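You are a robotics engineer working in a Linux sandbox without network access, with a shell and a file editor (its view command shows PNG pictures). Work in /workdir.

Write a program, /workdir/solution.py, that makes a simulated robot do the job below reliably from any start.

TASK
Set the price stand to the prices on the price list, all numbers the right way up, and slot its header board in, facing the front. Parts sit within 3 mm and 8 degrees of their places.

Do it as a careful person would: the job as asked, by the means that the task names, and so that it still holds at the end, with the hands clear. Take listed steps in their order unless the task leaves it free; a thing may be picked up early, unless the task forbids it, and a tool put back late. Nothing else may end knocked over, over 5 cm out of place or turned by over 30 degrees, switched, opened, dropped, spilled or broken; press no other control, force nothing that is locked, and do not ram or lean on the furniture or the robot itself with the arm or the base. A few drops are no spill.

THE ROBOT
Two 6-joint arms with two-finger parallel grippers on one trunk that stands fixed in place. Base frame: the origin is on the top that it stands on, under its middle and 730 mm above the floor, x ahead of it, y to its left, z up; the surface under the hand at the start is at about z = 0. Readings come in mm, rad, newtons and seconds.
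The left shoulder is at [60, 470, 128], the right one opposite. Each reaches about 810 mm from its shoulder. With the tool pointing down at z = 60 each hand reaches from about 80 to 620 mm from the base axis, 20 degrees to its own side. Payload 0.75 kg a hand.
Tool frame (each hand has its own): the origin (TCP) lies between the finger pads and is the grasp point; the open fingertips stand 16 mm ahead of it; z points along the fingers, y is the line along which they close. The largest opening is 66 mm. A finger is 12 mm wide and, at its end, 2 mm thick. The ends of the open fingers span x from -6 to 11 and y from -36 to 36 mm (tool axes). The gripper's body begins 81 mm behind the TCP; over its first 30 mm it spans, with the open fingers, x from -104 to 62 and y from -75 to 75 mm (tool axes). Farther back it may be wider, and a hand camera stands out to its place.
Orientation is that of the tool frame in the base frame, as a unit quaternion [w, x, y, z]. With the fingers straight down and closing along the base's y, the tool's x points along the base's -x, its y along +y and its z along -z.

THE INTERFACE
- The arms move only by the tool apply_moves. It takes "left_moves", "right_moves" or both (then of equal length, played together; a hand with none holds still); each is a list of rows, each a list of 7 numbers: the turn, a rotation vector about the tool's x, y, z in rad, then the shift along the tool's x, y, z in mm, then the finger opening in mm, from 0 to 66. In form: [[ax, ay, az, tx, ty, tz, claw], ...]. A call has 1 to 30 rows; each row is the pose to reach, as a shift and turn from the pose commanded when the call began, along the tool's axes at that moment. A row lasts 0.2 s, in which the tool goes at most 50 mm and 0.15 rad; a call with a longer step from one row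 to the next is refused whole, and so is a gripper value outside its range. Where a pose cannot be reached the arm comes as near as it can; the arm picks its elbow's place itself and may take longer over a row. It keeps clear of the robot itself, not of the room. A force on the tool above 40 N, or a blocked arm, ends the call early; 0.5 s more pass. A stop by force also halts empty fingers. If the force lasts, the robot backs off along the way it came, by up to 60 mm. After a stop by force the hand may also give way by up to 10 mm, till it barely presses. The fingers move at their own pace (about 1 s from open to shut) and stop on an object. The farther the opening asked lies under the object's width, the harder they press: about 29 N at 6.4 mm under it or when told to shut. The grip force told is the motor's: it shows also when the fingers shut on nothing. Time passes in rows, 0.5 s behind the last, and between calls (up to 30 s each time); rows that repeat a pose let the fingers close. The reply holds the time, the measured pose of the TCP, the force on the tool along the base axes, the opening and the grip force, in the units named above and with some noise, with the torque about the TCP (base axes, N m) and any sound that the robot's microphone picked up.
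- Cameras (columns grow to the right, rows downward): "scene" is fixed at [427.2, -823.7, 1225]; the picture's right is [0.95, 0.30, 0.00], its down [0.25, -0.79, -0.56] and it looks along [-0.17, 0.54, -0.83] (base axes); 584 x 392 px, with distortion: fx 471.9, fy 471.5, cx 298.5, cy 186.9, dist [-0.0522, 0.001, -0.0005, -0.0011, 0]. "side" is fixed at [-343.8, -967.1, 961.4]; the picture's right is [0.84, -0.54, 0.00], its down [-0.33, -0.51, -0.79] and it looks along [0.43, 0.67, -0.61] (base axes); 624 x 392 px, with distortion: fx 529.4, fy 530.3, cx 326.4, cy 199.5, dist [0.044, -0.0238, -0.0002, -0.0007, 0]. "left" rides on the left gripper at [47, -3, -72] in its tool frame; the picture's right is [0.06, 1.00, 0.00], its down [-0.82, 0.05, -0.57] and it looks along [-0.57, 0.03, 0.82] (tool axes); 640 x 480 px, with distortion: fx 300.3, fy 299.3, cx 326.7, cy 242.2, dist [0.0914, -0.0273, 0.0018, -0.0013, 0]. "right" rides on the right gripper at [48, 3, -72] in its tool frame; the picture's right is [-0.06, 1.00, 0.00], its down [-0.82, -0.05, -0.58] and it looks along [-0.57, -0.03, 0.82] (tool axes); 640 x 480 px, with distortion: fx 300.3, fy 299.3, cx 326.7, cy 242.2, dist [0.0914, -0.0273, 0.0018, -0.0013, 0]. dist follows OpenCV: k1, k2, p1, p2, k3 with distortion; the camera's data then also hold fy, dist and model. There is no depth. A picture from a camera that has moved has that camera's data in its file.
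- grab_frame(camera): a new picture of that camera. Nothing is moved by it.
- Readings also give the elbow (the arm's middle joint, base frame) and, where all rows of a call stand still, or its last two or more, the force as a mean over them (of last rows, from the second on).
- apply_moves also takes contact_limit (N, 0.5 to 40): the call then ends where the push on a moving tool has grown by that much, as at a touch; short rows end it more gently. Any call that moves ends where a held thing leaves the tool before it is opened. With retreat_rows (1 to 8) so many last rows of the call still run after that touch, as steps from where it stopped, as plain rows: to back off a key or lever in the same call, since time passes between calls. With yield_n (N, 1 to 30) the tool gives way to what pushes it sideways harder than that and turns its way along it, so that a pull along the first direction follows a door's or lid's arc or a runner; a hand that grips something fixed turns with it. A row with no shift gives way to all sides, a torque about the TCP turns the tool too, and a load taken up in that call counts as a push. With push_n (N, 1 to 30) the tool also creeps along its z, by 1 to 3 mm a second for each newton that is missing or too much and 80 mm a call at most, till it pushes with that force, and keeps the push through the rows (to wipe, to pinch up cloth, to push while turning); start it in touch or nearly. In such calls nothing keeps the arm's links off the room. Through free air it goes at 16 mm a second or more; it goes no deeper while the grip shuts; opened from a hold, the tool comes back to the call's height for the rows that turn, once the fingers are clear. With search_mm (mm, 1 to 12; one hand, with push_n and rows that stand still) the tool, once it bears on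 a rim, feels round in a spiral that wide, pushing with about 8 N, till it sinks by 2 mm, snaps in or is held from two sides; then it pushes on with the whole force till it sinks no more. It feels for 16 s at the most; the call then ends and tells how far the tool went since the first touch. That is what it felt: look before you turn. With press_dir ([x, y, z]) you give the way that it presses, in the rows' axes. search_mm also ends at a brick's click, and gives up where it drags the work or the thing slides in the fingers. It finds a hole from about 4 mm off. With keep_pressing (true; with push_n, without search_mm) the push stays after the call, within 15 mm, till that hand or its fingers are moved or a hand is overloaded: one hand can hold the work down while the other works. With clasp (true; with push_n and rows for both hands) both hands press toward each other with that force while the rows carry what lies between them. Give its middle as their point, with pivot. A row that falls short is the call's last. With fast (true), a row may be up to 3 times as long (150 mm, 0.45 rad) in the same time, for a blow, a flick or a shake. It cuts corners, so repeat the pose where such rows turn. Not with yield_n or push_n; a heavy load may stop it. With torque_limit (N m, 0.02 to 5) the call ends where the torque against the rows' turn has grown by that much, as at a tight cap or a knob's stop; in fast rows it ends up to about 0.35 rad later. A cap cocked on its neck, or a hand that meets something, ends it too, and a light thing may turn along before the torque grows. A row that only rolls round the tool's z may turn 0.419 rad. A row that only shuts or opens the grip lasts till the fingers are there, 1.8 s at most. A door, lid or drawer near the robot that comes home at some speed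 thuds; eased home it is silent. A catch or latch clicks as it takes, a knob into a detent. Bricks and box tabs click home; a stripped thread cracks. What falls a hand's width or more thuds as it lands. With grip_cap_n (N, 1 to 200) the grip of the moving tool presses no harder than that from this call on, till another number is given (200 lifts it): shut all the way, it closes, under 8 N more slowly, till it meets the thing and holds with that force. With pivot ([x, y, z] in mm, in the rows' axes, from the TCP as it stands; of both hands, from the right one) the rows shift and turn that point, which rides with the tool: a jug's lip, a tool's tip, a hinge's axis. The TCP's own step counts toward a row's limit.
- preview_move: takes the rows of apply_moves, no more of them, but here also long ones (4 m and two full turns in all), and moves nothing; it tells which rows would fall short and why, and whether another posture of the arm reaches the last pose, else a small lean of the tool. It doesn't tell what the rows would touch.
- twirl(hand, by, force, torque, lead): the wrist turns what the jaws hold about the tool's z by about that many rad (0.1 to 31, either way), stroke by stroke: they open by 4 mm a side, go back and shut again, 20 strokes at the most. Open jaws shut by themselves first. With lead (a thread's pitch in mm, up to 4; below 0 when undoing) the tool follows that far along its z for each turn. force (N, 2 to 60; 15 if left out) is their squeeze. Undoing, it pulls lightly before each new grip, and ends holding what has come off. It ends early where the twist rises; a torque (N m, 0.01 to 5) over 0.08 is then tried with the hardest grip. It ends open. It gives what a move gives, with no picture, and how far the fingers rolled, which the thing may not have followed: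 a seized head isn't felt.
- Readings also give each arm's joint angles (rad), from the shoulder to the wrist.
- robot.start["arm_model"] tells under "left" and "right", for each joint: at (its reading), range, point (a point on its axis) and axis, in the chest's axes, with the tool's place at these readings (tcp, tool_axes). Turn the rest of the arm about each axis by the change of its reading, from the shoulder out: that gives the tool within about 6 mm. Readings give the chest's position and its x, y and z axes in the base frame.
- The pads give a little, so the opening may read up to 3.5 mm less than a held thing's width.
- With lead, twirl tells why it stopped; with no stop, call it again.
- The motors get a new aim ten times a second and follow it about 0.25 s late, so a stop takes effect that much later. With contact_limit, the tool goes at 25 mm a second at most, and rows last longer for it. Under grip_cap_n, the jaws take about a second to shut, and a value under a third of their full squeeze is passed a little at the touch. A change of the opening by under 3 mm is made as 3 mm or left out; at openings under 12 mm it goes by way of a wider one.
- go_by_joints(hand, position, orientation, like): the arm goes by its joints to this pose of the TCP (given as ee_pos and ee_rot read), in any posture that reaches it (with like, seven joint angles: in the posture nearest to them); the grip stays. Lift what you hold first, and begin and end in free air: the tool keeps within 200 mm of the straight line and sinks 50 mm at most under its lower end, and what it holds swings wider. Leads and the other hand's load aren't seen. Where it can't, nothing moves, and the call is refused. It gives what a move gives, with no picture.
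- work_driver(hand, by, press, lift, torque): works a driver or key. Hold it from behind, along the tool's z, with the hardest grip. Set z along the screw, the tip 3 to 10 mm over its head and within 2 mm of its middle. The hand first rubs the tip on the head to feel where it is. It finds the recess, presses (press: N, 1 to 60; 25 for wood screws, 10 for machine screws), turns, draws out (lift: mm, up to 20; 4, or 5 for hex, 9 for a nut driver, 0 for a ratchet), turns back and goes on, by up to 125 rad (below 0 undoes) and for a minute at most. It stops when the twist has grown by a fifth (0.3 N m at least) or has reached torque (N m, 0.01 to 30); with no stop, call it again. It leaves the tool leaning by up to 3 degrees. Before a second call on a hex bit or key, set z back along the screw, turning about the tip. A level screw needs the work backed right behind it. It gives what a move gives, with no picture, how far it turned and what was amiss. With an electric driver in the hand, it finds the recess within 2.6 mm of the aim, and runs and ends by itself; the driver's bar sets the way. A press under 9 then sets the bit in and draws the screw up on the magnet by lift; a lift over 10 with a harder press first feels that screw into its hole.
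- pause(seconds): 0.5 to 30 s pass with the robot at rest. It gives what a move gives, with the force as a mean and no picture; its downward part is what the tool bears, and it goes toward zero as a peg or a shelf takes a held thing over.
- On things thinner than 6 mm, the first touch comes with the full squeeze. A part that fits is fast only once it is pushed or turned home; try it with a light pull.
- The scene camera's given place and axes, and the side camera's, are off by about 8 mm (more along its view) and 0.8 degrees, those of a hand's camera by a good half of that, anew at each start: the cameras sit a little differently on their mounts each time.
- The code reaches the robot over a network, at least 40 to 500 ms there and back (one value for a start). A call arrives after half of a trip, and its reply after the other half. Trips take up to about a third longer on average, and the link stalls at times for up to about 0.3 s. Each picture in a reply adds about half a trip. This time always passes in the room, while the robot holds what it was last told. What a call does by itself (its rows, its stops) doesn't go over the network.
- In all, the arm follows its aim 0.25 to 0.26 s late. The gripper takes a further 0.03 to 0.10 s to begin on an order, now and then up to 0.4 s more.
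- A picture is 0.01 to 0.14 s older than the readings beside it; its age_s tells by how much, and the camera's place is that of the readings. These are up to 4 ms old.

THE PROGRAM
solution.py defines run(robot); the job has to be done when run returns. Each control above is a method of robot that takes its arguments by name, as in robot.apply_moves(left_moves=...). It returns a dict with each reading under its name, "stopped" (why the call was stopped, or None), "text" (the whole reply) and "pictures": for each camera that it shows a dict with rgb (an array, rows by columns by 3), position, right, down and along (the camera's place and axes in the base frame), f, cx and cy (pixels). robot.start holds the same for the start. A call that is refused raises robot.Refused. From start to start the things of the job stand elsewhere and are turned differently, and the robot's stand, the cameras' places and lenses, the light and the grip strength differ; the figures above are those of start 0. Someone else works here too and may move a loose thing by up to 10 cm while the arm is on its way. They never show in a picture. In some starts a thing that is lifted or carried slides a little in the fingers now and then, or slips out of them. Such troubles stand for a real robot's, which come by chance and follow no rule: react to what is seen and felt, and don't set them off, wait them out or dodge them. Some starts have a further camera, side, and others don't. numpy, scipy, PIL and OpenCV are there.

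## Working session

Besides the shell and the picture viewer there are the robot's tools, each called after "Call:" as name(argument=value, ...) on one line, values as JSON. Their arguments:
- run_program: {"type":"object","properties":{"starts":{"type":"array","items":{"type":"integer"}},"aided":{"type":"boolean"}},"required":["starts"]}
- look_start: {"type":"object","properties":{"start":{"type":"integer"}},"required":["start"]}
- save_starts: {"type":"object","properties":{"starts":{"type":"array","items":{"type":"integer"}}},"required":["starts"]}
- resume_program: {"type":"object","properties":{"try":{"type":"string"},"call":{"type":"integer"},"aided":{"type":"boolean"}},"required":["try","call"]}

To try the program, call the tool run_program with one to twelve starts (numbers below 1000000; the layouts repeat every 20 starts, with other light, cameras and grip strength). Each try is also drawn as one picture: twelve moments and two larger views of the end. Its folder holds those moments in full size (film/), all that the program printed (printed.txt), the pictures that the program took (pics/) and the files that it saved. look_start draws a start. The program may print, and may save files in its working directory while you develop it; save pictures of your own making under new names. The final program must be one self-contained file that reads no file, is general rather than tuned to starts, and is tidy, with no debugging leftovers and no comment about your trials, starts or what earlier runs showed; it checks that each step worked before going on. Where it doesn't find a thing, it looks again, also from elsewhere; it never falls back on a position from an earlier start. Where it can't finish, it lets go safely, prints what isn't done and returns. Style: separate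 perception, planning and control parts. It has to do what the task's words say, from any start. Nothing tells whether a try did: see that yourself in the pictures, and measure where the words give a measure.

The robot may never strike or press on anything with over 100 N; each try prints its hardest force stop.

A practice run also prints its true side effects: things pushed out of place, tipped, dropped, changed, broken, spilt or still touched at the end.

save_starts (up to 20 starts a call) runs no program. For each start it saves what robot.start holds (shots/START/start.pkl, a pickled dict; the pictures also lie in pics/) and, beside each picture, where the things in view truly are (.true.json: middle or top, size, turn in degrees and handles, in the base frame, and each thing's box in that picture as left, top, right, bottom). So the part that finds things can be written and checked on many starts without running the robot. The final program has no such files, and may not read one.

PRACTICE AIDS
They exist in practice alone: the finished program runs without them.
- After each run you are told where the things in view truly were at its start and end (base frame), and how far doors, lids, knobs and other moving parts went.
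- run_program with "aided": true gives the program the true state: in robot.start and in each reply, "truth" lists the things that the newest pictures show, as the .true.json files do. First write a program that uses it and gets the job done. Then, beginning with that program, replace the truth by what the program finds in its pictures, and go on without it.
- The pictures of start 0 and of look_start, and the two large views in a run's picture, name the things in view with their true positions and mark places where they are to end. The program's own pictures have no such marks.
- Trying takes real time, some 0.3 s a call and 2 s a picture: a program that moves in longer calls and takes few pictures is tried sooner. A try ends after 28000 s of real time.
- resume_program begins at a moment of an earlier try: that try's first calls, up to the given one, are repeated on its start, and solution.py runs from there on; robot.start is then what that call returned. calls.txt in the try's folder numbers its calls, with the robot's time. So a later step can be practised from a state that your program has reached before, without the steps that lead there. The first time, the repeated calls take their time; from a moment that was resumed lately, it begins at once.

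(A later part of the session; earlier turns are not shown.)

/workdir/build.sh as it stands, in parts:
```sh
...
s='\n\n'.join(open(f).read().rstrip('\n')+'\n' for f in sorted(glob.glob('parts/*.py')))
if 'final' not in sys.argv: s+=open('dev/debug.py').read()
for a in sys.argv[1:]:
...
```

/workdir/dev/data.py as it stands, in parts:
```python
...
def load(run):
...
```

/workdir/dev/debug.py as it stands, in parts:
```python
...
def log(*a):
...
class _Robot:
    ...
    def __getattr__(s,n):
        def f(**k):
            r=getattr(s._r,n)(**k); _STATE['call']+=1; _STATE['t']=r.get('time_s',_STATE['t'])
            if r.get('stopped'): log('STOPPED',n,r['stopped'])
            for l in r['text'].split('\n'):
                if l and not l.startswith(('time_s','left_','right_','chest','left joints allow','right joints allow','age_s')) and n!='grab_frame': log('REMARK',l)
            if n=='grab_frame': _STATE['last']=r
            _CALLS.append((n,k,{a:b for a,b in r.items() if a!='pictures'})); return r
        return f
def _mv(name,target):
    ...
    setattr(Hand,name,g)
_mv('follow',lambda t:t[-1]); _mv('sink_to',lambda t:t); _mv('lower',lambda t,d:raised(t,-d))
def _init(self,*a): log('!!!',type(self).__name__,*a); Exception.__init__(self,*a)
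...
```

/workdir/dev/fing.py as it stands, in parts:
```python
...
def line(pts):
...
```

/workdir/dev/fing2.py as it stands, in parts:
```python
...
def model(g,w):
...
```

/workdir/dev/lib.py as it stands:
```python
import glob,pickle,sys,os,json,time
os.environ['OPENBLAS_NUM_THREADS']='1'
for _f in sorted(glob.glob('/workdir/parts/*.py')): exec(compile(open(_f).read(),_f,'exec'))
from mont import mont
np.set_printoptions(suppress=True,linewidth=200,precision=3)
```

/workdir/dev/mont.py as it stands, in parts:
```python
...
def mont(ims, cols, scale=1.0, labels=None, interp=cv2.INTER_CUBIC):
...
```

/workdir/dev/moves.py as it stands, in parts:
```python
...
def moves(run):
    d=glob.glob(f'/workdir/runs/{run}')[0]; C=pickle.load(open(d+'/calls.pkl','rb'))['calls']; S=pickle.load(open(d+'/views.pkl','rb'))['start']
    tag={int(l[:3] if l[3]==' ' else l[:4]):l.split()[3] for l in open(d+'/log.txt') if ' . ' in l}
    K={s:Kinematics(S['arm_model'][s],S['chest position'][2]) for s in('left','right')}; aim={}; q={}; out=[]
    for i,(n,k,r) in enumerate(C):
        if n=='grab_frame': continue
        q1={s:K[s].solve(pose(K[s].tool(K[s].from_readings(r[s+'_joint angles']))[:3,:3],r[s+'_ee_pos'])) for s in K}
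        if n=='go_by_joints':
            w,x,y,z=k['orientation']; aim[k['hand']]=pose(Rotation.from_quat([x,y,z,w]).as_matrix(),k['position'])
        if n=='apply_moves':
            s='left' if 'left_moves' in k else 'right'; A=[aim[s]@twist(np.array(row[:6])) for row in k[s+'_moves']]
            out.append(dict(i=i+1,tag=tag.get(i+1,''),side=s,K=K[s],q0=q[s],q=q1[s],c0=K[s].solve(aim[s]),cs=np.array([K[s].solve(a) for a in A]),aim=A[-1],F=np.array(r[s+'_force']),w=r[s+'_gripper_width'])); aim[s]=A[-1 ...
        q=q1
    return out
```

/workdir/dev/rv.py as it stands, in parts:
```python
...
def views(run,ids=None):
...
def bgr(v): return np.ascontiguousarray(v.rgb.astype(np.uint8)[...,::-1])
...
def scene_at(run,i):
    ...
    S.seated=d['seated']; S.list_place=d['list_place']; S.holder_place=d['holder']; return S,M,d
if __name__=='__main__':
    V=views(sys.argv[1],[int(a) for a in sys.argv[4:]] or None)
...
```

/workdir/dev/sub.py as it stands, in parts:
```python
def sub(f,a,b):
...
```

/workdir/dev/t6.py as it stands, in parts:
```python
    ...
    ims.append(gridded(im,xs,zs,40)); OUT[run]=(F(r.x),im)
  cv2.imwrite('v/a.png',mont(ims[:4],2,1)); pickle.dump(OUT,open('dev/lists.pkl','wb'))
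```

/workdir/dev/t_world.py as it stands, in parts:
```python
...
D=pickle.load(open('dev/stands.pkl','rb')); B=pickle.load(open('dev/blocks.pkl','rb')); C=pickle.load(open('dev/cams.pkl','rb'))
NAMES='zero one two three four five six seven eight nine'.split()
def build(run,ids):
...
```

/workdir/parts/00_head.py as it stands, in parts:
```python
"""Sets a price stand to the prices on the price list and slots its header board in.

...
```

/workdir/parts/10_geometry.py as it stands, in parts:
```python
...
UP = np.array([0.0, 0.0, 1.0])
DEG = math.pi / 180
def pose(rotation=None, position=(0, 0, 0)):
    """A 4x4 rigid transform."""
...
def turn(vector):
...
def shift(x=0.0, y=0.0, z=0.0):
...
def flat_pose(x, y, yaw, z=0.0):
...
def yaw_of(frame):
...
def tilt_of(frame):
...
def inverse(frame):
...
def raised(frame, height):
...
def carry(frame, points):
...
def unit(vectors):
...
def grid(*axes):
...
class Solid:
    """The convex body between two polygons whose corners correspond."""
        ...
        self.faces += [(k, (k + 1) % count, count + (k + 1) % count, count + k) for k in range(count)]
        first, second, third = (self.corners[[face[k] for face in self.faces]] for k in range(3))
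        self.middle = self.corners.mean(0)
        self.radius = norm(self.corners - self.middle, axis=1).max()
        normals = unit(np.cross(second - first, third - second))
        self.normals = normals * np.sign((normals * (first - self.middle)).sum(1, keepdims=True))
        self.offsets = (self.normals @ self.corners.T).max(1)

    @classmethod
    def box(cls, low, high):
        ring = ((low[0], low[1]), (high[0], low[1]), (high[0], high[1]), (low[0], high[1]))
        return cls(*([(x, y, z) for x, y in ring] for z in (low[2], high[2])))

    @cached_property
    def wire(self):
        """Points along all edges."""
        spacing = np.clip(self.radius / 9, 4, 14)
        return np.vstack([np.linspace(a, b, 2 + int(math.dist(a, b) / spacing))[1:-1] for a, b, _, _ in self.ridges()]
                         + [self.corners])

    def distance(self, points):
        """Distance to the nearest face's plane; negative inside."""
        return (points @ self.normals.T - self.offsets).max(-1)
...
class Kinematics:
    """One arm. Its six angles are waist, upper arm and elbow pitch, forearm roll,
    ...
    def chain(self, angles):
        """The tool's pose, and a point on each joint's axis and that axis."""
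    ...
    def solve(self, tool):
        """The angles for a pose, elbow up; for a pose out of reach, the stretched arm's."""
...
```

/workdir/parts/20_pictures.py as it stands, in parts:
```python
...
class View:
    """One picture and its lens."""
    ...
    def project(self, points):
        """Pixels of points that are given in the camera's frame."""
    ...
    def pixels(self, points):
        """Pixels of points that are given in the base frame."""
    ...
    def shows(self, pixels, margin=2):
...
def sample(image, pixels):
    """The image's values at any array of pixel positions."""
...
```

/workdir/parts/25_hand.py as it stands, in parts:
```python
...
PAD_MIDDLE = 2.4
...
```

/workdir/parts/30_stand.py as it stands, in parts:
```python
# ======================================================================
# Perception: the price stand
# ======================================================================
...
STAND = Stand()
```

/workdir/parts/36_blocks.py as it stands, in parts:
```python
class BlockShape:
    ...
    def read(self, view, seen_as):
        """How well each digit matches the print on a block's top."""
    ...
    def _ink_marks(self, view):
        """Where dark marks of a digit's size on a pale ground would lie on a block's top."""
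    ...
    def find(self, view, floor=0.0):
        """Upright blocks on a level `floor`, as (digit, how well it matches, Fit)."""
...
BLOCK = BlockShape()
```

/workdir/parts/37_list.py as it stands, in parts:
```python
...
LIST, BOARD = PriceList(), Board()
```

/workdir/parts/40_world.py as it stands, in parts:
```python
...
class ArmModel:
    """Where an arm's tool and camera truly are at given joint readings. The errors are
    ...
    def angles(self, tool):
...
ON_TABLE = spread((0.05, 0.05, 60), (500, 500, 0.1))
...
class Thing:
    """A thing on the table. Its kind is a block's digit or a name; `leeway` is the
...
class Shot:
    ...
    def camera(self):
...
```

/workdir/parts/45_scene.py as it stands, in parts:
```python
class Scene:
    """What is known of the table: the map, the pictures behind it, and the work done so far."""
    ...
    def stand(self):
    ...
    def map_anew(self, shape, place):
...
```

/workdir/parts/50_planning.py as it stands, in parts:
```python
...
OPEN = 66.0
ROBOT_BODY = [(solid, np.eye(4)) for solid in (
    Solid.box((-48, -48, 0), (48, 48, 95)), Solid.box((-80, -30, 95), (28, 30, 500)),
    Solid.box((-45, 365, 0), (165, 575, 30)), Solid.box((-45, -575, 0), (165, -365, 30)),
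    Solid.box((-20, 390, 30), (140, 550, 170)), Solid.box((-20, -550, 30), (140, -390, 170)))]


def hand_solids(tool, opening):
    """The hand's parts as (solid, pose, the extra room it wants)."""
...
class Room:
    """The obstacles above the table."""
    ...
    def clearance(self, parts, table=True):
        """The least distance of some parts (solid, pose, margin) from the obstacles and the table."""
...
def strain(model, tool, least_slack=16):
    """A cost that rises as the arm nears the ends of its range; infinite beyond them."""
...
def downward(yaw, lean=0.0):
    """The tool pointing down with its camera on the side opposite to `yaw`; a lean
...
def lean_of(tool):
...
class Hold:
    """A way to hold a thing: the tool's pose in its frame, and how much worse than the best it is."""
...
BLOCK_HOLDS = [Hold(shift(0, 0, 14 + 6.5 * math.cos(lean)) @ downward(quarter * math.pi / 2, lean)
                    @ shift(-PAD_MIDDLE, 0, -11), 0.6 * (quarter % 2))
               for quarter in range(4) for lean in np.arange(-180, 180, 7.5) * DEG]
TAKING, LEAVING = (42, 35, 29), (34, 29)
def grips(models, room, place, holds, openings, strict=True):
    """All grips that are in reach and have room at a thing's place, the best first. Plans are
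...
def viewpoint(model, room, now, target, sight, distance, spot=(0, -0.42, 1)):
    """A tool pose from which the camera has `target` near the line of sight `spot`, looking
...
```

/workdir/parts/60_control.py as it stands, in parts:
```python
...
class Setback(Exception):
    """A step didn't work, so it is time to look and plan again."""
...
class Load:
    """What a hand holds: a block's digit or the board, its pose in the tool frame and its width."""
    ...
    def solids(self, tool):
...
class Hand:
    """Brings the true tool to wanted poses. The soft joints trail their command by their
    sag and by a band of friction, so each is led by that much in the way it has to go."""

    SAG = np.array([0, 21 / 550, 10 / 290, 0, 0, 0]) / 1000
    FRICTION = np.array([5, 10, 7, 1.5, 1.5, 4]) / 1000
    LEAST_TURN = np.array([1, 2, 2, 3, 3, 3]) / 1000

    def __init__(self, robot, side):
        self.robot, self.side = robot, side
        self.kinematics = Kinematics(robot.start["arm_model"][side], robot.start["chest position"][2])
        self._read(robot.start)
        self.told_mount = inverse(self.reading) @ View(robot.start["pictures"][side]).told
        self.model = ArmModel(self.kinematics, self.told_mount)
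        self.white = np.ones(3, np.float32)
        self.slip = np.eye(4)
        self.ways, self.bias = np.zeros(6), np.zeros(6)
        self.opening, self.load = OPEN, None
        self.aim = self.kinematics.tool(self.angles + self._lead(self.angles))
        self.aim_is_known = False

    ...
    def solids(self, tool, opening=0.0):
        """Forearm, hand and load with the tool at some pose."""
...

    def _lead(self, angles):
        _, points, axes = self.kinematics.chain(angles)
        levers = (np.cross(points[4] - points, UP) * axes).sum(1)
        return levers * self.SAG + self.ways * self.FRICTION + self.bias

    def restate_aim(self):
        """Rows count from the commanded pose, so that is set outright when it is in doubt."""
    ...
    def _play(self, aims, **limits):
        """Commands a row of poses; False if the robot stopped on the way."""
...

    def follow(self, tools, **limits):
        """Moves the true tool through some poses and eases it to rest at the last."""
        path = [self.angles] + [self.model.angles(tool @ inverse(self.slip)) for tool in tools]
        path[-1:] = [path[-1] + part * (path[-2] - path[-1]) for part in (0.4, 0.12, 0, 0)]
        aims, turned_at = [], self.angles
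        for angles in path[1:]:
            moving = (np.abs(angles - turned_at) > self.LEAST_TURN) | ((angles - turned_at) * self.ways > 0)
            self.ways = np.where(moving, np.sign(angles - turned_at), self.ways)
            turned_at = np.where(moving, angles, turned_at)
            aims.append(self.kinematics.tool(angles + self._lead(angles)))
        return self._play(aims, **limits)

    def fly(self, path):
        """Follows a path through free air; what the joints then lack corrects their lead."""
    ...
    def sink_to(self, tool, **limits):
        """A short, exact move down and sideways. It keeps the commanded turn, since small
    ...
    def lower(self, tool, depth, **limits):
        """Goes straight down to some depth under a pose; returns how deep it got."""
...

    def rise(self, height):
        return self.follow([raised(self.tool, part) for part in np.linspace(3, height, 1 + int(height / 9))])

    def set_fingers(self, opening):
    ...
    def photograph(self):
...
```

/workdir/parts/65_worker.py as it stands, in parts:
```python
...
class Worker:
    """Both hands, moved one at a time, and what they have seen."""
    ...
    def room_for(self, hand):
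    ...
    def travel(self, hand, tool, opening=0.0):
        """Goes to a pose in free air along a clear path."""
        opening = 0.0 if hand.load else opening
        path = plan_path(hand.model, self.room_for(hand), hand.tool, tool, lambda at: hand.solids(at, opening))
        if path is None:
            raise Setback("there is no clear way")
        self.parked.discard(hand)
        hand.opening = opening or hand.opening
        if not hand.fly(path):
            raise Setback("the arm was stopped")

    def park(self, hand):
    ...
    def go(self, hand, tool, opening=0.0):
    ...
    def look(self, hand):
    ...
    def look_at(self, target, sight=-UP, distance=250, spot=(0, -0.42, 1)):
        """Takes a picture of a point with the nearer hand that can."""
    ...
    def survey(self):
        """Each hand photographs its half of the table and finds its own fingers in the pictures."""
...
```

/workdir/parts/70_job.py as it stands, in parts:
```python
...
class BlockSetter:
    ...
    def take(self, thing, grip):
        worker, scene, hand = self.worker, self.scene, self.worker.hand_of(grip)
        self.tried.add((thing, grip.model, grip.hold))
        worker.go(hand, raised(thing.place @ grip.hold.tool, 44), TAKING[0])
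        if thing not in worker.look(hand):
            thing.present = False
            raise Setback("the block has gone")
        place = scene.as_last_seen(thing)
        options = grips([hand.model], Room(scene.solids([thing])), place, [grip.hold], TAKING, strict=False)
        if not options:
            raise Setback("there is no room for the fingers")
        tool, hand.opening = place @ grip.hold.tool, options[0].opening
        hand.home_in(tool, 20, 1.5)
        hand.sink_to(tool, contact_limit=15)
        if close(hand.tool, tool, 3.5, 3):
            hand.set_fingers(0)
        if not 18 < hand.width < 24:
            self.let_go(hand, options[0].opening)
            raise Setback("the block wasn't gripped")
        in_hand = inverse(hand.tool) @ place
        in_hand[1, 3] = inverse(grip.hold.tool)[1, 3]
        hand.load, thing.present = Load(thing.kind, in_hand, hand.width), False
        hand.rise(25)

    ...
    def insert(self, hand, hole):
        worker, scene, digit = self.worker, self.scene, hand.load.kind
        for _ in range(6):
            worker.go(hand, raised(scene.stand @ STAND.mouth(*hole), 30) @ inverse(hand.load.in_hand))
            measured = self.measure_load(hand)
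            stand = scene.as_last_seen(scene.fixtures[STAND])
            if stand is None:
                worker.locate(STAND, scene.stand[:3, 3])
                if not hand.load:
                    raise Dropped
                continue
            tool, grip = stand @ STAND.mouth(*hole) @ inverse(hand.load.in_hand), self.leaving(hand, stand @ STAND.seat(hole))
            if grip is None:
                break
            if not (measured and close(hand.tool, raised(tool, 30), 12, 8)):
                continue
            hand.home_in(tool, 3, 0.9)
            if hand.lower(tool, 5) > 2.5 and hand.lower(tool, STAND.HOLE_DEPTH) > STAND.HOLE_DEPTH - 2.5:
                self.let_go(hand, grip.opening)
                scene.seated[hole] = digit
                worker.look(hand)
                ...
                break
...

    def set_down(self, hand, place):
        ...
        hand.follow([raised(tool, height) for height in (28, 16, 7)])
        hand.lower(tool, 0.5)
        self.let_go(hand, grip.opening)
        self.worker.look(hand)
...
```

```bash
cd /workdir/dev && ls ../shots/0 ../shots/0/pics && cat > lay.py <<'E'
from lib import *
W='zero one two three four five six seven eight nine'.split()
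def layout(n):
    s=pickle.load(open(f'/workdir/shots/{n}/start.pkl','rb')); T={}
    for f in glob.glob(f'/workdir/shots/{n}/pics/*.true.json'):
        j=json.load(open(f))
        for t in (j if isinstance(j,list) else next(v for v in j.values() if isinstance(v,list))): T[(t['name'],tuple(t.get('centre',t.get('top'))))]=t
    M=[]
    for side in('right','left'):
        K=Kinematics(s['arm_model'][side],s['chest position'][2]); w,x,y,z=s[side+'_ee_rot']
        M.append(ArmModel(K,inverse(pose(Rotation.from_quat([x,y,z,w]).as_matrix(),s[side+'_ee_pos']))@View(s['pictures'][side]).told))
    S=Scene(M)
    for (name,c),t in T.items():
        if name=='price stand': S.map_anew(STAND,flat_pose(*c[:2],t['yaw']*DEG))
        elif name=='header board': S.map_anew(BOARD,flat_pose(*c[:2],t['yaw']*DEG))
        elif name.startswith('number'): S.world.things.append(Thing(W.index(name.split()[1]),flat_pose(*c[:2],t['yaw']*DEG),ON_TABLE))
    return S,M,s,T
if __name__=='__main__':
    L=pickle.load(open('lists.pkl','rb')); print(type(L),list(L)[:3] if hasattr(L,'keys') else len(L))
    for n in range(20):
        S,M,s,T=layout(n)
        if n==0: print(M[0].kinematics.limits,M[0].kinematics.upper,M[0].kinematics.fore,M[0].kinematics.hand,{k[0] for k in T})
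        bad=[]
        for t in S.blocks:
            g=grips(M,Room(S.solids([t])),t.place,BLOCK_HOLDS,TAKING)
            if len(g)<12 or g[0].cost>1: bad.append((t.kind,t.place[:2,3].round().tolist(),len(g),g and round(float(g[0].cost),2)))
        print(n,len(S.blocks),S.stand[:2,3],round(yaw_of(S.stand)/DEG),BOARD in S.fixtures and (S.fixtures[BOARD].place[:2,3],round(yaw_of(S.fixtures[BOARD].place)/DEG)),bad)
E
python3 lay.py
```

```text
../shots/0:
pics
start.pkl

../shots/0/pics:
000_left.json
000_left.png
000_left.true.json
000_right.json
000_right.png
000_right.true.json
000_scene.json
000_scene.png
000_scene.true.json
000_side.json
000_side.png
000_side.true.json
<class 'dict'> ['005_start0', '005_start4', '005_start9']
[[-3.054  3.055]
 [-3.19  -0.153]
 [-0.161  2.911]
 [-3.054  3.054]
 [-1.833  2.198]
 [-3.053  3.055]] 305.89923177412527 299.9598306440381 [  0.066   0.001 199.748] {'header board', 'number three block', 'number zero block', 'price stand', 'number eight block', 'number two block', 'number one block', 'number seven block', 'number six block', 'matcha bonbon'}
0 13 [329. -97.] -78 (array([ 449., -383.]), -95) [(2, [184.0, -419.0], 7, 1.53)]
1 14 [355.  11.] 175 (array([ 433., -233.]), -79) []
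2 14 [275.  -7.] -80 (array([ 528., -222.]), -58) []
3 14 [336.  52.] -79 (array([ 427., -226.]), -98) []
4 14 [349.  39.] 8 (array([ 424., -207.]), -81) [(0, [117.0, 329.0], 6, 0.83)]
5 14 [291.  90.] -83 (array([ 515., -130.]), -115) []
6 14 [343.   0.] -102 (array([ 436., -271.]), -89) []
7 14 [345.   5.] 171 (array([ 422., -240.]), -100) []
8 14 [332. -87.] -93 (array([ 426., -365.]), -86) []
9 14 [324.  -1.] -72 (array([ 413., -273.]), -83) []
10 14 [315.  -9.] -7 (array([ 436., -282.]), -86) []
11 14 [343.  14.] 177 (array([ 418., -251.]), -82) []
12 14 [363.  64.] -95 (array([ 434., -215.]), -122) []
13 14 [344.   3.] -77 (array([ 435., -257.]), -90) []
14 13 [357. -11.] 83 (array([ 418., -254.]), -90) []
15 14 [264.  -6.] -78 (array([ 458., -271.]), -107) []
16 14 [299. -13.] -99 (array([ 418., -271.]), -104) []
17 14 [327.   6.] 169 (array([ 426., -260.]), -89) []
18 14 [274. 109.] -97 (array([ 416., -167.]), -85) []
19 13 [ 280. -110.] -81 (array([ 406., -373.]), -95) []
```

```bash
cd /workdir/dev && python3 - <<'E'
from rv import *
ims=[];ids=[]
for v in views('012_start100'):
    p=np.array([184,-419,27.]); c=carry(inverse(v.camera),p); px=v.project(c)
    if c[2]>20 and 0<px[0]<640 and 0<px[1]<480 and norm(c)<360:
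        print(v.i,px.round(),round(norm(c)),v.shows(px)); im=bgr(v); cv2.circle(im,tuple(px.astype(int).tolist()),25,(0,255,0)); 
        if v.shows(px) or v.i<6: ims.append(im); ids.append(v.i)
cv2.imwrite('../v/a.png',mont(ims[:6],3,.8,ids))
E
```

```text
0 [452.  88.] 271 True
18 [223. 360.] 216 True
38 [201. 447.] 333 False
39 [210. 437.] 337 False
40 [201. 400.] 261 True
48 [ 91. 172.] 156 True
59 [136. 416.] 332 False
60 [144. 404.] 336 False
65 [193. 431.] 306 False
66 [189. 417.] 313 False
80 [229.  54.] 261 True
81 [487.  38.] 259 True
```

View /workdir/v/a.png

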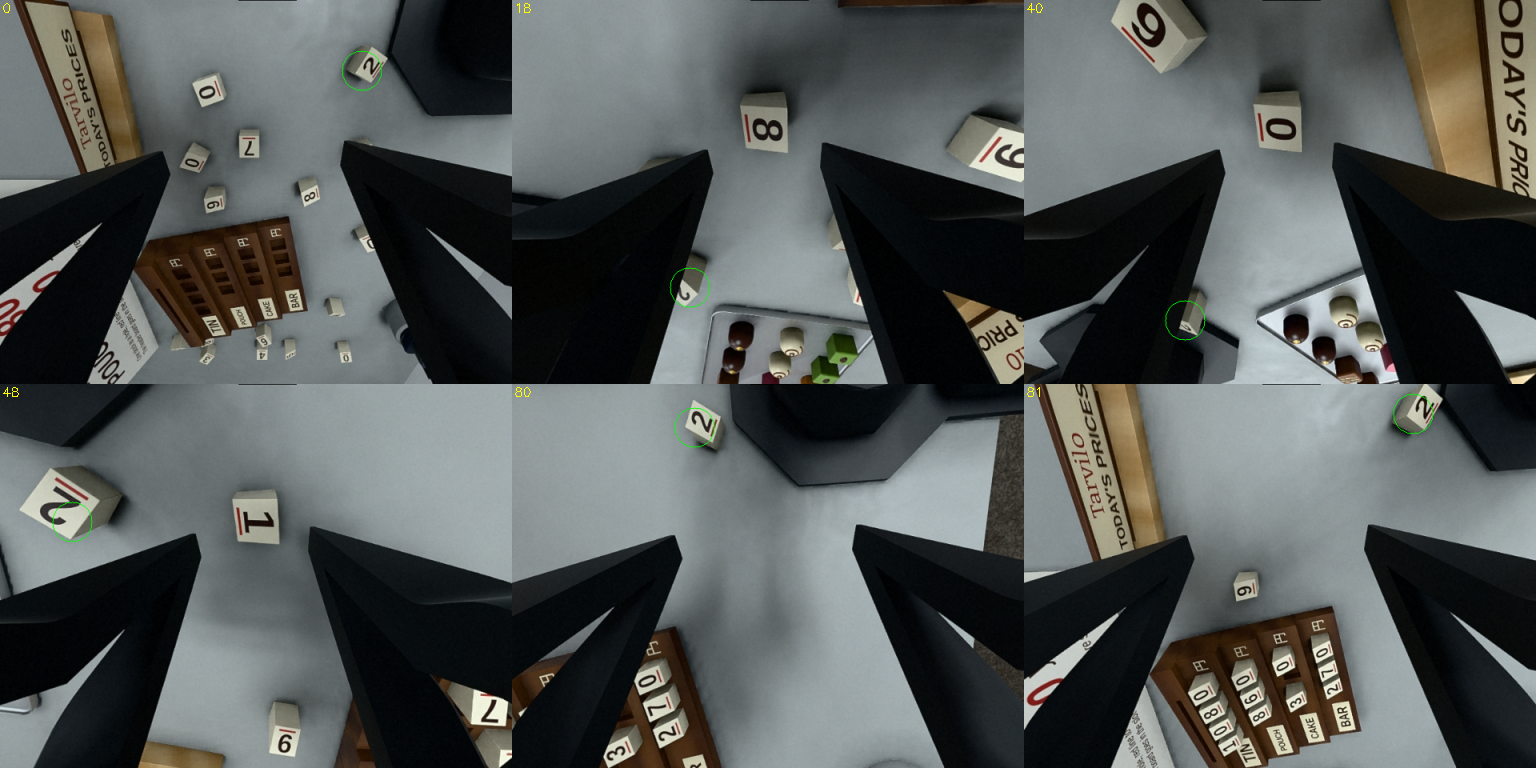

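```bash
cd /workdir/dev && python3 - <<'E'
from rv import *
for v in views('012_start100',[0,48,80,81]):
    px=v.pixels(np.array([184,-419,27.])); m,a=BLOCK._ink_marks(v); k=norm(m-px,axis=1)<40; print(v.i,px,m[k],a[k])
    for d,s,f in BLOCK.find(v):
        P=v.camera@f.seen_as
        if d==2: print('  ',d,s,P[:3,3],tilt_of(P)/DEG,f.share)
    print([ (k,p[:3,3].round()) for k,p in v.d['things'] if k=='2'])
S,M,d=scene_at('012_start100',80)
for t in S.blocks:
    if t.kind==2:
        print(len(grips(list(M.values()),Room(S.solids([t])),t.place,BLOCK_HOLDS,TAKING)))
        for h in BLOCK_HOLDS:
            tool=t.place@h.tool
            if lean_of(tool)<.95 and strain(M['right'],tool,2)<9: print(round(lean_of(tool)/DEG),M['right'].angles(tool),Room(S.solids([t])).clearance(hand_solids(tool,29)))
print(M['right'].errors)
E
```

```text
0 [452.043  88.1  ] [[438.982  88.733]
 [463.199  80.974]] [217 151]
   2 0.97250155556607 [ 176.36  -422.609    0.625] 0.6805331801205632 0.9761904761904762
[('2', array([ 182., -416.,    0.]))]
48 [ 90.917 172.47 ] [[ 72.868 152.965]] [805]
   2 0.9806439003311799 [ 176.566 -423.028   -0.209] 0.1831541793405224 0.9655172413793104
[('2', array([ 177., -422.,   -0.]))]
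80 [228.845  54.314] [[236.67   45.57 ]
 [243.459  79.396]] [221 159]
   2 0.9878192214325454 [ 176.335 -423.063   -1.481] 1.4150548867612631 0.8879310344827587
   2 0.9794997938082358 [ 244.772 -120.58     5.52 ] 3.650032794932074 0.8879310344827587
[('2', array([ 176., -423.,   -0.]))]
81 [486.767  37.728] [[499.965  27.913]
 [465.333  32.794]
 [519.733  29.5  ]
 [469.691  57.852]] [229  63  30 223]
   2 0.9716970367175342 [ 176.359 -422.719   -0.085] 0.23526753622493132 0.9272727272727272
   2 0.9778705320232485 [ 240.957 -122.557    6.535] 1.4371649159865862 0.9285714285714286
[('2', array([ 176., -423.,   -0.]))]
0
52 [ 0.799 -1.157  2.205 -0.246  1.42   2.987] -6.7279340379107
45 [ 0.777 -1.269  2.26  -0.238  1.345  2.958] -6.755003730738764
37 [ 0.748 -1.384  2.316 -0.226  1.269  2.92 ] -6.728010115266585
30 [ 0.71  -1.501  2.374 -0.209  1.195  2.871] -12.932069299477519
22 [ 0.66  -1.619  2.432 -0.185  1.122  2.805] -20.90329964522428
15 [ 0.592 -1.736  2.49  -0.147  1.051  2.715] -28.473975046276507
7 [ 0.5   -1.852  2.548 -0.089  0.985  2.588] -35.69976307650717
0 [ 0.373 -1.962  2.604  0.     0.929  2.407] -43.41232560515816
8 [ 0.196 -2.055  2.656  0.133  0.893  2.151] -47.465746400771195
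15 [-0.04  -2.116  2.704  0.307  0.897  1.811] -55.09089956277421
23 [-0.328 -2.121  2.744  0.485  0.95   1.42 ] -65.82472731740381
30 [-0.622 -2.048  2.773  0.614  1.03   1.04 ] -74.26882040177624
38 [-0.873 -1.9    2.788  0.681  1.09   0.711] -76.38655320926554
45 [-1.062 -1.699  2.786  0.709  1.114  0.442] -76.39561165099096
53 [-1.195 -1.477  2.768  0.717  1.116  0.231] -76.83774564717669
52 [ 1.828 -1.474  2.72  -0.712  1.148  2.876] -69.83707387185524
45 [ 1.706 -1.669  2.739 -0.703  1.128  2.687] -69.31029458742643
37 [ 1.539 -1.847  2.744 -0.673  1.091  2.449] -70.5191119209768
30 [ 1.319 -1.984  2.735 -0.607  1.03   2.157] -74.18179179034782
22 [ 1.058 -2.06   2.714 -0.487  0.956  1.814] -64.25515349656088
15 [ 0.791 -2.071  2.681 -0.319  0.902  1.446] -53.338768427489
7 [ 0.556 -2.025  2.641 -0.143  0.892  1.106] -42.71591236533639
0 [ 0.37  -1.944  2.594  0.     0.92   0.834] -29.300947062890742
8 [ 0.232 -1.842  2.544  0.102  0.972  0.633] -22.29111034324916
15 [ 0.129 -1.73   2.491  0.169  1.035  0.489] -11.358537918436582
23 [ 0.053 -1.614  2.437  0.213  1.103  0.386] -2.5385669712516403
30 [-0.004 -1.497  2.382  0.243  1.174  0.309] -2.2292063461673024
38 [-0.047 -1.38   2.327  0.263  1.246  0.251] -2.3905776941019212
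45 [-0.08  -1.264  2.274  0.276  1.319  0.207] -2.444651188454941
53 [-0.105 -1.151  2.221  0.287  1.393  0.172] -5.231134620766454
53 [-1.173 -1.516  2.772  0.724  1.138 -2.88 ] -73.56555346721248
45 [-1.031 -1.736  2.788  0.719  1.132 -2.661] -74.2100719406635
38 [-0.832 -1.93   2.786  0.692  1.098 -2.384] -73.46579098677304
30 [-0.571 -2.066  2.769  0.621  1.026 -2.05 ] -71.78217651176766
23 [-0.274 -2.124  2.737  0.485  0.939 -1.668] -61.857873512818344
15 [ 0.006 -2.107  2.696  0.303  0.885 -1.283] -50.943426501330066
8 [ 0.231 -2.039  2.647  0.13   0.883 -0.955] -41.324997522240324
0 [ 0.398 -1.942  2.594  0.     0.919 -0.71 ] -35.314002270194464
7 [ 0.518 -1.831  2.537 -0.088  0.976 -0.536] -27.50456472878878
15 [ 0.605 -1.715  2.479 -0.145  1.042 -0.415] -19.635820599339297
22 [ 0.669 -1.597  2.421 -0.182  1.112 -0.328] -11.613055554655887
30 [ 0.717 -1.48   2.363 -0.207  1.186 -0.264] -6.647415059738989
37 [ 0.753 -1.364  2.305 -0.224  1.26  -0.216] -6.728010115266585
45 [ 0.781 -1.249  2.249 -0.235  1.335 -0.179] -6.755003730738736
52 [ 0.802 -1.137  2.195 -0.244  1.411 -0.15 ] -6.7279340379107
53 [-0.101 -1.171  2.23   0.29   1.402 -2.965] -2.3905016167460076
45 [-0.074 -1.285  2.283  0.28   1.329 -2.929] -2.444651188454941
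38 [-0.04  -1.4    2.337  0.266  1.255 -2.883] -2.390577694101893
30 [ 0.006 -1.517  2.392  0.247  1.183 -2.823] -14.983597197466338
23 [ 0.066 -1.634  2.447  0.217  1.112 -2.744] -26.202480309191344
15 [ 0.146 -1.75   2.501  0.172  1.043 -2.636] -35.86990272285408
8 [ 0.254 -1.861  2.553  0.104  0.98  -2.486] -37.51883242190911
0 [ 0.401 -1.96   2.603  0.     0.928 -2.277] -37.1422637482591
7 [ 0.595 -2.036  2.648 -0.146  0.899 -1.996] -45.87669954519423
15 [ 0.838 -2.073  2.687 -0.321  0.91  -1.648] -57.486544269231786
22 [ 1.107 -2.051  2.718 -0.485  0.962 -1.279] -68.22245499847702
30 [ 1.362 -1.963  2.738 -0.6    1.029 -0.94 ] -74.26880425417805
37 [ 1.572 -1.817  2.744 -0.665  1.081 -0.654] -69.57031539985388
45 [ 1.731 -1.635  2.736 -0.695  1.111 -0.423] -70.74334016711992
52 [ 1.845 -1.439  2.715 -0.707  1.129 -0.24 ] -69.43054269960024
[ 0.  0. -0. -0.  0.  0.  0.  0. -0.  0. -0.  0.  0.  0.  0. -0.  0.  0.]
```

```bash
cd /workdir/dev && python3 - <<'E'
from rv import *
ims=[]
def ortho(v,z):
    xs=np.arange(200,-80,-.6); ys=np.arange(-330,-610,-.6)
    P=grid(xs,ys,[z]).reshape(len(xs),len(ys),3)+(-7.6,-3.8,0); px=v.pixels(P); im=(255*(sample(v.rgb,px)/255)**.5)*v.shows(px)[...,None]; im=np.ascontiguousarray(im.astype(np.uint8)[...,::-1])
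    for x in range(-40,200,50): cv2.line(im,(0,int((200-x)/.6)),(500,int((200-x)/.6)),(0,160,0)); cv2.putText(im,str(x-60),(0,int((200-x)/.6)),0,.4,(0,255,255))
    for y in range(-570,-330,50): cv2.line(im,(int((-330-y)/.6),0),(int((-330-y)/.6),500),(0,160,0)); cv2.putText(im,str(y+470),(int((-330-y)/.6),10),0,.4,(0,255,255))
    return im
V=views('012_start100',[48,80,81])
top=np.hstack([ortho(v,8) for v in V])
a=cv2.imread('/workdir/shots/0/pics/000_side.png'); b=cv2.imread('/workdir/shots/0/pics/000_scene.png')
bot=np.hstack([a,b]); bot=cv2.resize((255*(bot/255)**.6).astype(np.uint8),(top.shape[1],int(bot.shape[0]*top.shape[1]/bot.shape[1])))
cv2.imwrite('../v/a.png',np.vstack([top,bot]))
E
```

```text
(no output)
```

View /workdir/v/a.png

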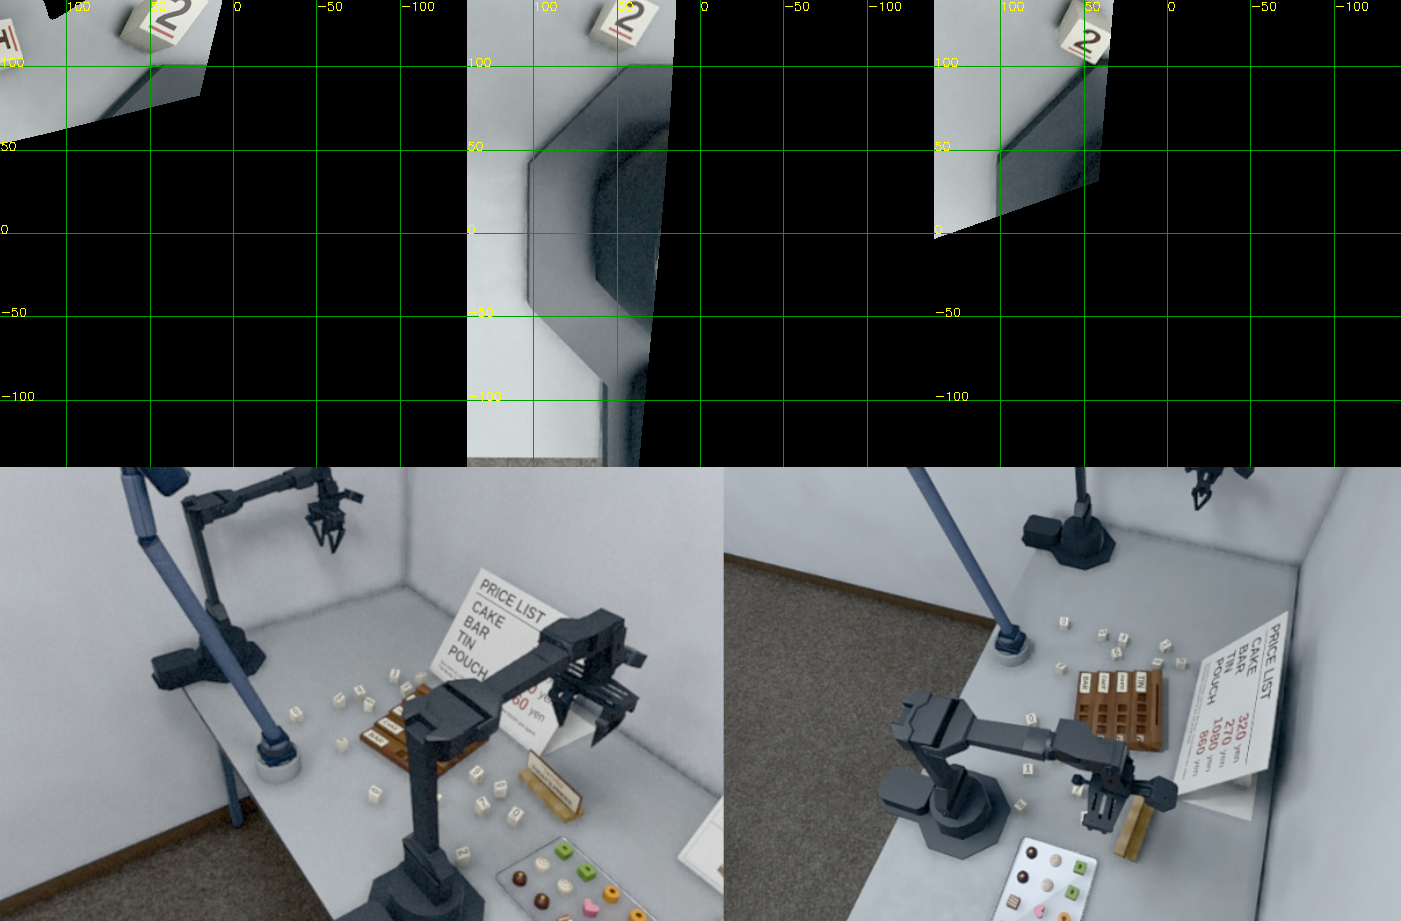

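```bash
cd /workdir/dev && cat > t19.py <<'E'
from moves import *
MM=[m for r in ('012_start100','012_start101','012_start108','012_start114') for m in moves(r)]
for m in MM:
    t,p,a=m['K'].chain(m['q']); m['lev']=(np.cross(p[4]-p,UP)*a).sum(1); m['J']=np.cross(a,t[:3,3]-p).T; r=unit((t[:3,3]-p[0])*(1,1,0)); m['B']=np.array([r,np.cross(UP,r),UP])
SAG=np.array([0,21/550,10/290,0,0,0])/1000
def test(F=(5,0,8,2,2,5),drag=.027,g0=.8,g=.5,th=2,naive=False):
    F=np.array(F)/1000; E=[]; off=np.zeros(6)
    for m in MM:
        band=F+np.abs(m['lev'])*np.array([0,drag,0,0,0,0])/1000; c=m['cs'][-1]-m['lev']*SAG
        fine=m['tag'] in('sink_to','lower')
        if fine:
            pred=m['q0']+m['cs'][-1]-m['c0'] if naive else np.clip(m['q0'],c-off-band,c-off+band); E.append(m['B']@m['J']@(m['q']-pred))
        else: off=np.zeros(6)
        d=m['q']-m['q0']; lag=c-m['q']; s=np.sign(d)*(np.abs(d)>th/1000)
        off=off+np.abs(s)*(g if fine else g0)*(lag-s*band-off); off=np.clip(off,lag-band,lag+band)
    E=np.array(E); return np.sqrt((E**2).mean(0)).round(2),np.percentile(np.abs(E),95,0).round(2),E.mean(0).round(2)
print('naive',test(naive=True)); print('base',test())
for k,vs in dict(g=(.3,.7,1),g0=(.5,1),th=(1,3,5),drag=(.02,.033),F=((4,0,8,2,2,5),(6,0,8,2,2,5),(5,0,6,2,2,5),(5,0,10,2,2,5),(5,0,12,2,2,5),(5,0,8,4,2,5),(5,0,8,2,1,5),(5,0,8,2,3.5,5))).items():
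    for v in vs: print(k,v,test(**{k:v}))
E
python3 t19.py
```

```text
naive (array([0.74, 1.69, 1.47]), array([1.6 , 4.55, 3.43]), array([0.08, 0.06, 0.33]))
base (array([0.58, 0.42, 1.28]), array([1.23, 0.95, 2.91]), array([-0.11, -0.01, -0.5 ]))
g 0.3 (array([0.6 , 0.42, 1.37]), array([1.25, 1.  , 3.26]), array([-0.15, -0.01, -0.64]))
g 0.7 (array([0.59, 0.42, 1.21]), array([1.27, 0.99, 2.75]), array([-0.08, -0.  , -0.36]))
g 1 (array([0.65, 0.43, 1.22]), array([1.26, 1.04, 2.7 ]), array([-0.04, -0.  , -0.13]))
g0 0.5 (array([0.56, 0.4 , 1.35]), array([1.15, 0.86, 2.98]), array([-0.15, -0.  , -0.67]))
g0 1 (array([0.59, 0.43, 1.27]), array([1.27, 0.97, 3.  ]), array([-0.08, -0.01, -0.39]))
th 1 (array([0.61, 0.42, 1.42]), array([1.34, 0.92, 3.14]), array([-0.12, -0.01, -0.57]))
th 3 (array([0.56, 0.43, 1.23]), array([1.23, 0.95, 2.62]), array([-0.1 , -0.  , -0.45]))
th 5 (array([0.56, 0.4 , 1.13]), array([1.22, 0.88, 2.46]), array([-0.08, -0.  , -0.4 ]))
drag 0.02 (array([0.57, 0.42, 1.21]), array([1.23, 0.95, 2.74]), array([-0.09, -0.01, -0.37]))
drag 0.033 (array([0.58, 0.42, 1.4 ]), array([1.21, 0.94, 3.41]), array([-0.13, -0.01, -0.66]))
F (4, 0, 8, 2, 2, 5) (array([0.58, 0.44, 1.28]), array([1.23, 0.87, 2.91]), array([-0.11,  0.01, -0.5 ]))
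F (6, 0, 8, 2, 2, 5) (array([0.58, 0.5 , 1.28]), array([1.23, 1.16, 2.91]), array([-0.11, -0.02, -0.5 ]))
F (5, 0, 6, 2, 2, 5) (array([0.57, 0.42, 1.28]), array([1.26, 0.96, 2.9 ]), array([-0.09, -0.  , -0.48]))
F (5, 0, 10, 2, 2, 5) (array([0.6 , 0.42, 1.3 ]), array([1.26, 0.92, 3.09]), array([-0.13, -0.01, -0.52]))
F (5, 0, 12, 2, 2, 5) (array([0.65, 0.42, 1.34]), array([1.39, 0.93, 3.02]), array([-0.17, -0.01, -0.56]))
F (5, 0, 8, 4, 2, 5) (array([0.57, 0.43, 1.28]), array([1.23, 0.97, 2.92]), array([-0.11, -0.01, -0.5 ]))
F (5, 0, 8, 2, 1, 5) (array([0.6 , 0.42, 1.28]), array([1.33, 0.92, 2.93]), array([-0.14, -0.01, -0.5 ]))
F (5, 0, 8, 2, 3.5, 5) (array([0.56, 0.42, 1.28]), array([1.21, 0.96, 2.92]), array([-0.09, -0.  , -0.5 ]))
```

```bash
cd /workdir/dev && python3 - <<'E'
from sub import sub
f='parts/60_control.py'
s=open('/workdir/'+f).read()
a=s.index('    def follow(self'); b=s.index('    def rise(self')
s=s[:a]+'''    def _learn(self, before):
        """Corrects the bands by how far the joints trail after a move from the angles `before`."""
        sag, band = self._bands(self.angles)
        lag, moved = self.kinematics.solve(self.aim) - self.angles - sag, self.angles - before
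        self.bias += 0.55 * (np.abs(moved) > 0.005) * (lag - np.sign(moved) * band - self.bias)
        self.bias = np.clip(self.bias, lag - band, lag + band)
        self.ways = (lag - self.bias) / band

    def follow(self, tools, **limits):
        """Moves the true tool through some poses and eases it to rest at the last."""
        path = [self.angles] + [self.model.angles(tool @ inverse(self.slip)) for tool in tools]
        path[-1:] = [path[-1] + part * (path[-2] - path[-1]) for part in (0.4, 0.12, 0, 0)]
        aims, turned_at, ways = [], self.angles, self.ways
        for angles in path[1:]:
            moving = (np.abs(angles - turned_at) > 0.002) | ((angles - turned_at) * ways > 0)
            ways = np.where(moving, np.sign(angles - turned_at), ways)
            turned_at = np.where(moving, angles, turned_at)
            sag, band = self._bands(angles)
            aims.append(self.kinematics.tool(angles + sag + ways * band))
        arrived, self.bias = self._play(aims, **limits), np.zeros(6)
        self._learn(path[-min(len(path), 7)])
        return arrived

    def steer(self, tool, **limits):
        """A short, exact shift down and sideways. It keeps the commanded turn, since small
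        changes of that come out unevenly, and seeks the shift that drags the joints into place."""
        start, aims, aim, angles = self.tool[:3, 3], [], self.aim, self.angles
        way = np.minimum(tool[:3, 3] - start, (math.inf, math.inf, 0))
        sag, band = self._bands(angles)
        for part in (0.3, 0.65, 0.9, 1):
            for _ in range(9):
                free = self.kinematics.solve(aim) - sag - self.bias
                dragged = np.clip(angles, free - band, free + band)
                aim = shift(*0.6 * (start + part * way - (self.model.tool(dragged) @ self.slip)[:3, 3])) @ aim
            aims.append(aim)
            angles = dragged
        before, arrived = self.angles, self._play(aims + [aim], **limits)
        self._learn(before)
        return arrived

    def home_in(self, tool, height):
        """Comes down to some height right above a pose."""
        self.follow([raised(tool, height + rest) for rest in (20, 15, 10)])
        self.steer(raised(tool, height))

    def press_to(self, tool, **limits):
        """Goes down to a pose, a second time if it falls short; returns how far above it the tool stays."""
        if self.steer(tool, **limits) and self.tool[2, 3] > tool[2, 3] + 1.5:
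            self.steer(tool, **limits)
        return self.tool[2, 3] - tool[2, 3]

'''+s[b:]
open('/workdir/'+f,'w').write(s)
sub(f,'''    FRICTION = np.array([5, 10, 7, 1.5, 1.5, 4]) / 1000
    LEAST_TURN = np.array([1, 2, 2, 3, 3, 3]) / 1000
''','''    DRAG = np.array([0, 14 / 550, 0, 0, 0, 0]) / 1000
    FRICTION = np.array([4.5, 0.5, 7, 2.5, 2.5, 5]) / 1000
''')
sub(f,'''    def _lead(self, angles):
        _, points''','''    def _bands(self, angles):
        """The middle and the half width of the band in which each joint trails its command."""
        _, points''')
sub(f,"return levers * self.SAG + self.ways * self.FRICTION + self.bias","return levers * self.SAG, self.FRICTION + np.abs(levers) * self.DRAG")
sub(f,"self.angles + self._lead(self.angles))","self.angles + self._bands(self.angles)[0])")
sub('parts/65_worker.py','''        hand.opening = opening or hand.opening
        if not hand.fly(path):
            raise Setback("the arm was stopped")
''','''        hand.opening, hand.slip = opening or hand.opening, np.eye(4)
        if not hand.follow(path):
            raise Setback("the arm was stopped")
        hand.restate_aim()
''')
f='parts/70_job.py'
sub(f,'''        hand.home_in(tool, 20, 1.5)
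        hand.sink_to(tool, contact_limit=15)
''','''        hand.home_in(tool, 20)
        hand.press_to(tool, contact_limit=15)
''')
sub(f,'''            hand.home_in(tool, 3, 0.9)
            if hand.lower(tool, 5) > 2.5 and hand.lower(tool, STAND.HOLE_DEPTH) > STAND.HOLE_DEPTH - 2.5:''','''            hand.home_in(tool, 4)
            if hand.press_to(raised(tool, -4.5)) < 2 and hand.press_to(raised(tool, -STAND.HOLE_DEPTH)) < 2.5:''')
sub(f,'''        hand.lower(tool, 0.5)
''','''        hand.press_to(raised(tool, -0.5))
''')
f='parts/50_planning.py'
sub(f,'''    Solid.box((-48, -48, 0), (48, 48, 95)), Solid.box((-80, -30, 95), (28, 30, 500)),
    Solid.box((-45, 365, 0), (165, 575, 30)), Solid.box((-45, -575, 0), (165, -365, 30)),
    Solid.box((-20, 390, 30), (140, 550, 170)), Solid.box((-20, -550, 30), (140, -390, 170)))]
''','''    Solid.octagon(48, 95), Solid.box((-80, -30, 95), (28, 30, 500)))]
ROBOT_BODY += [(Solid.octagon(*size), shift(60, y, 0)) for size in ((106, 9), (78, 85), (60, 170)) for y in (-470, 470)]
''')
sub(f,'''ROBOT_BODY = [(solid, np.eye(4)) for solid in (
    Solid.octagon''','''ROBOT_BODY = [(solid, np.eye(4)) for solid in (Solid.octagon''')
sub('parts/10_geometry.py','''    @cached_property
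    def wire(self):''','''    @classmethod
    def octagon(cls, half_width, height):
        ring = [turn((0, 0, angle * DEG))[:, 0] * half_width / math.cos(22.5 * DEG) for angle in np.arange(22.5, 360, 45)]
        return cls(ring, ring + height * UP)

    @cached_property
    def wire(self):''')
sub('dev/debug.py',"_mv('sink_to',lambda t:t); _mv('lower',lambda t,d:raised(t,-d))","_mv('steer',lambda t:t)")
E
cat > p_board.py <<'E'

def _run(robot):
    W=Worker(robot); W.survey(); S=W.scene; R,L=W.hands
    B=S.fixtures[BOARD].place
    W.look_at(carry(B,(0,0,35)),unit(B[:3,1]-UP),190)
    B=S.fixtures[BOARD].place
    holds=[Hold(shift(x,0,32)@downward(f,l*DEG)@shift(-PAD_MIDDLE,0,-11),abs(x)/60) for x in (0,-25,25) for f in (0,math.pi) for l in (0,-15,15,-30,30)]
    g=grips([R.model],Room(S.solids([BOARD])),B,holds,(30,)); log('grips',g)
    tool=B@g[0].hold.tool
    W.go(R,raised(tool,70),30); W.look(R)
    R.home_in(tool,42); W.look(R)
    R.press_to(tool,contact_limit=15); R.photograph()
    R.set_fingers(0); R.photograph()
    R.load=Load(BOARD,inverse(R.tool)@B,R.width); S.fixtures.pop(BOARD).present=False
    R.rise(35); R.photograph()
    mouth=S.stand@STAND.SLOT_MOUTH
    W.go(R,raised(mouth,30)@inverse(R.load.in_hand)); W.look(R)
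    for t,sight,d in (((0,0,25),(0.3,1,-.5),230),((-40,0,25),(1,.8,-.5),170),((-60,0,20),(1,0.05,-.3),150),((0,0,25),(0,1,-.8),260)):
        v=viewpoint(L.model,W.room_for(L),L.tool,carry(mouth,t),mouth[:3,:3]@unit(np.array(sight,float)),d); log('view',v)
        if v is not None:
            with suppress(Setback): W.travel(L,v,OPEN); W.look(L)
    W.park(L)
E
cd .. && ./build.sh dev/p_board.py
```

```text
2074 lines
```

Call:
run_program(starts=[116], aided=true)

```text
start 116: the program ran to its end; ended at 140 s after 58 calls; force stops 0; side effects: price header is still touched; picture: runs/013_start116/film.png
truly, at the start (base frame, mm): price stand middle [299.0, -13.0, 28.0], turned -99.0 degrees; number two block middle [132.0, -253.0, 16.0], turned -102.0 degrees; number seven block middle [281.0, -216.0, 16.0], turned 12.0 degrees; number zero block middle [182.0, -257.0, 16.0], turned -64.0 degrees; number three block middle [394.0, 189.0, 16.0], turned -49.0 degrees; number two block middle [291.0, 153.0, 16.0], turned -172.0 degrees; number zero block middle [138.0, -123.0, 16.0], turned 3.0 degrees; number eight block middle [469.0, 155.0, 16.0], turned -123.0 degrees; number six block middle [169.0, 162.0, 16.0], turned -26.0 degrees; number zero block middle [318.0, 345.0, 16.0], turned 27.0 degrees; number one block middle [249.0, -283.0, 16.0], turned -9.0 degrees; number zero block middle [399.0, 144.0, 16.0], turned -157.0 degrees; number eight block middle [206.0, -171.0, 16.0], turned -125.0 degrees; number zero block middle [464.0, -91.0, 16.0], turned -115.0 degrees; header board middle [418.0, -271.0, 39.0], turned -104.0 degrees; number four block middle [285.0, 225.0, 16.0], turned -2.0 degrees
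truly, at the end (base frame, mm): price stand middle [299.0, -13.0, 28.0], turned -99.0 degrees; number two block middle [132.0, -253.0, 16.0], turned -102.0 degrees; number seven block middle [281.0, -216.0, 16.0], turned 12.0 degrees; number zero block middle [182.0, -257.0, 16.0], turned -64.0 degrees; number three block middle [394.0, 189.0, 16.0], turned -49.0 degrees; number two block middle [291.0, 153.0, 16.0], turned -172.0 degrees; number zero block middle [138.0, -123.0, 16.0], turned 3.0 degrees; number eight block middle [469.0, 155.0, 16.0], turned -123.0 degrees; number six block middle [169.0, 162.0, 16.0], turned -26.0 degrees; number zero block middle [318.0, 345.0, 16.0], turned 27.0 degrees; number one block middle [249.0, -283.0, 16.0], turned -9.0 degrees; number zero block middle [399.0, 144.0, 16.0], turned -157.0 degrees; number eight block middle [206.0, -171.0, 16.0], turned -125.0 degrees; number zero block middle [464.0, -91.0, 16.0], turned -115.0 degrees; header board middle [392.0, -28.0, 116.0], turned -98.0 degrees; number nine block middle [345.0, -165.0, 16.0], turned -89.0 degrees
```

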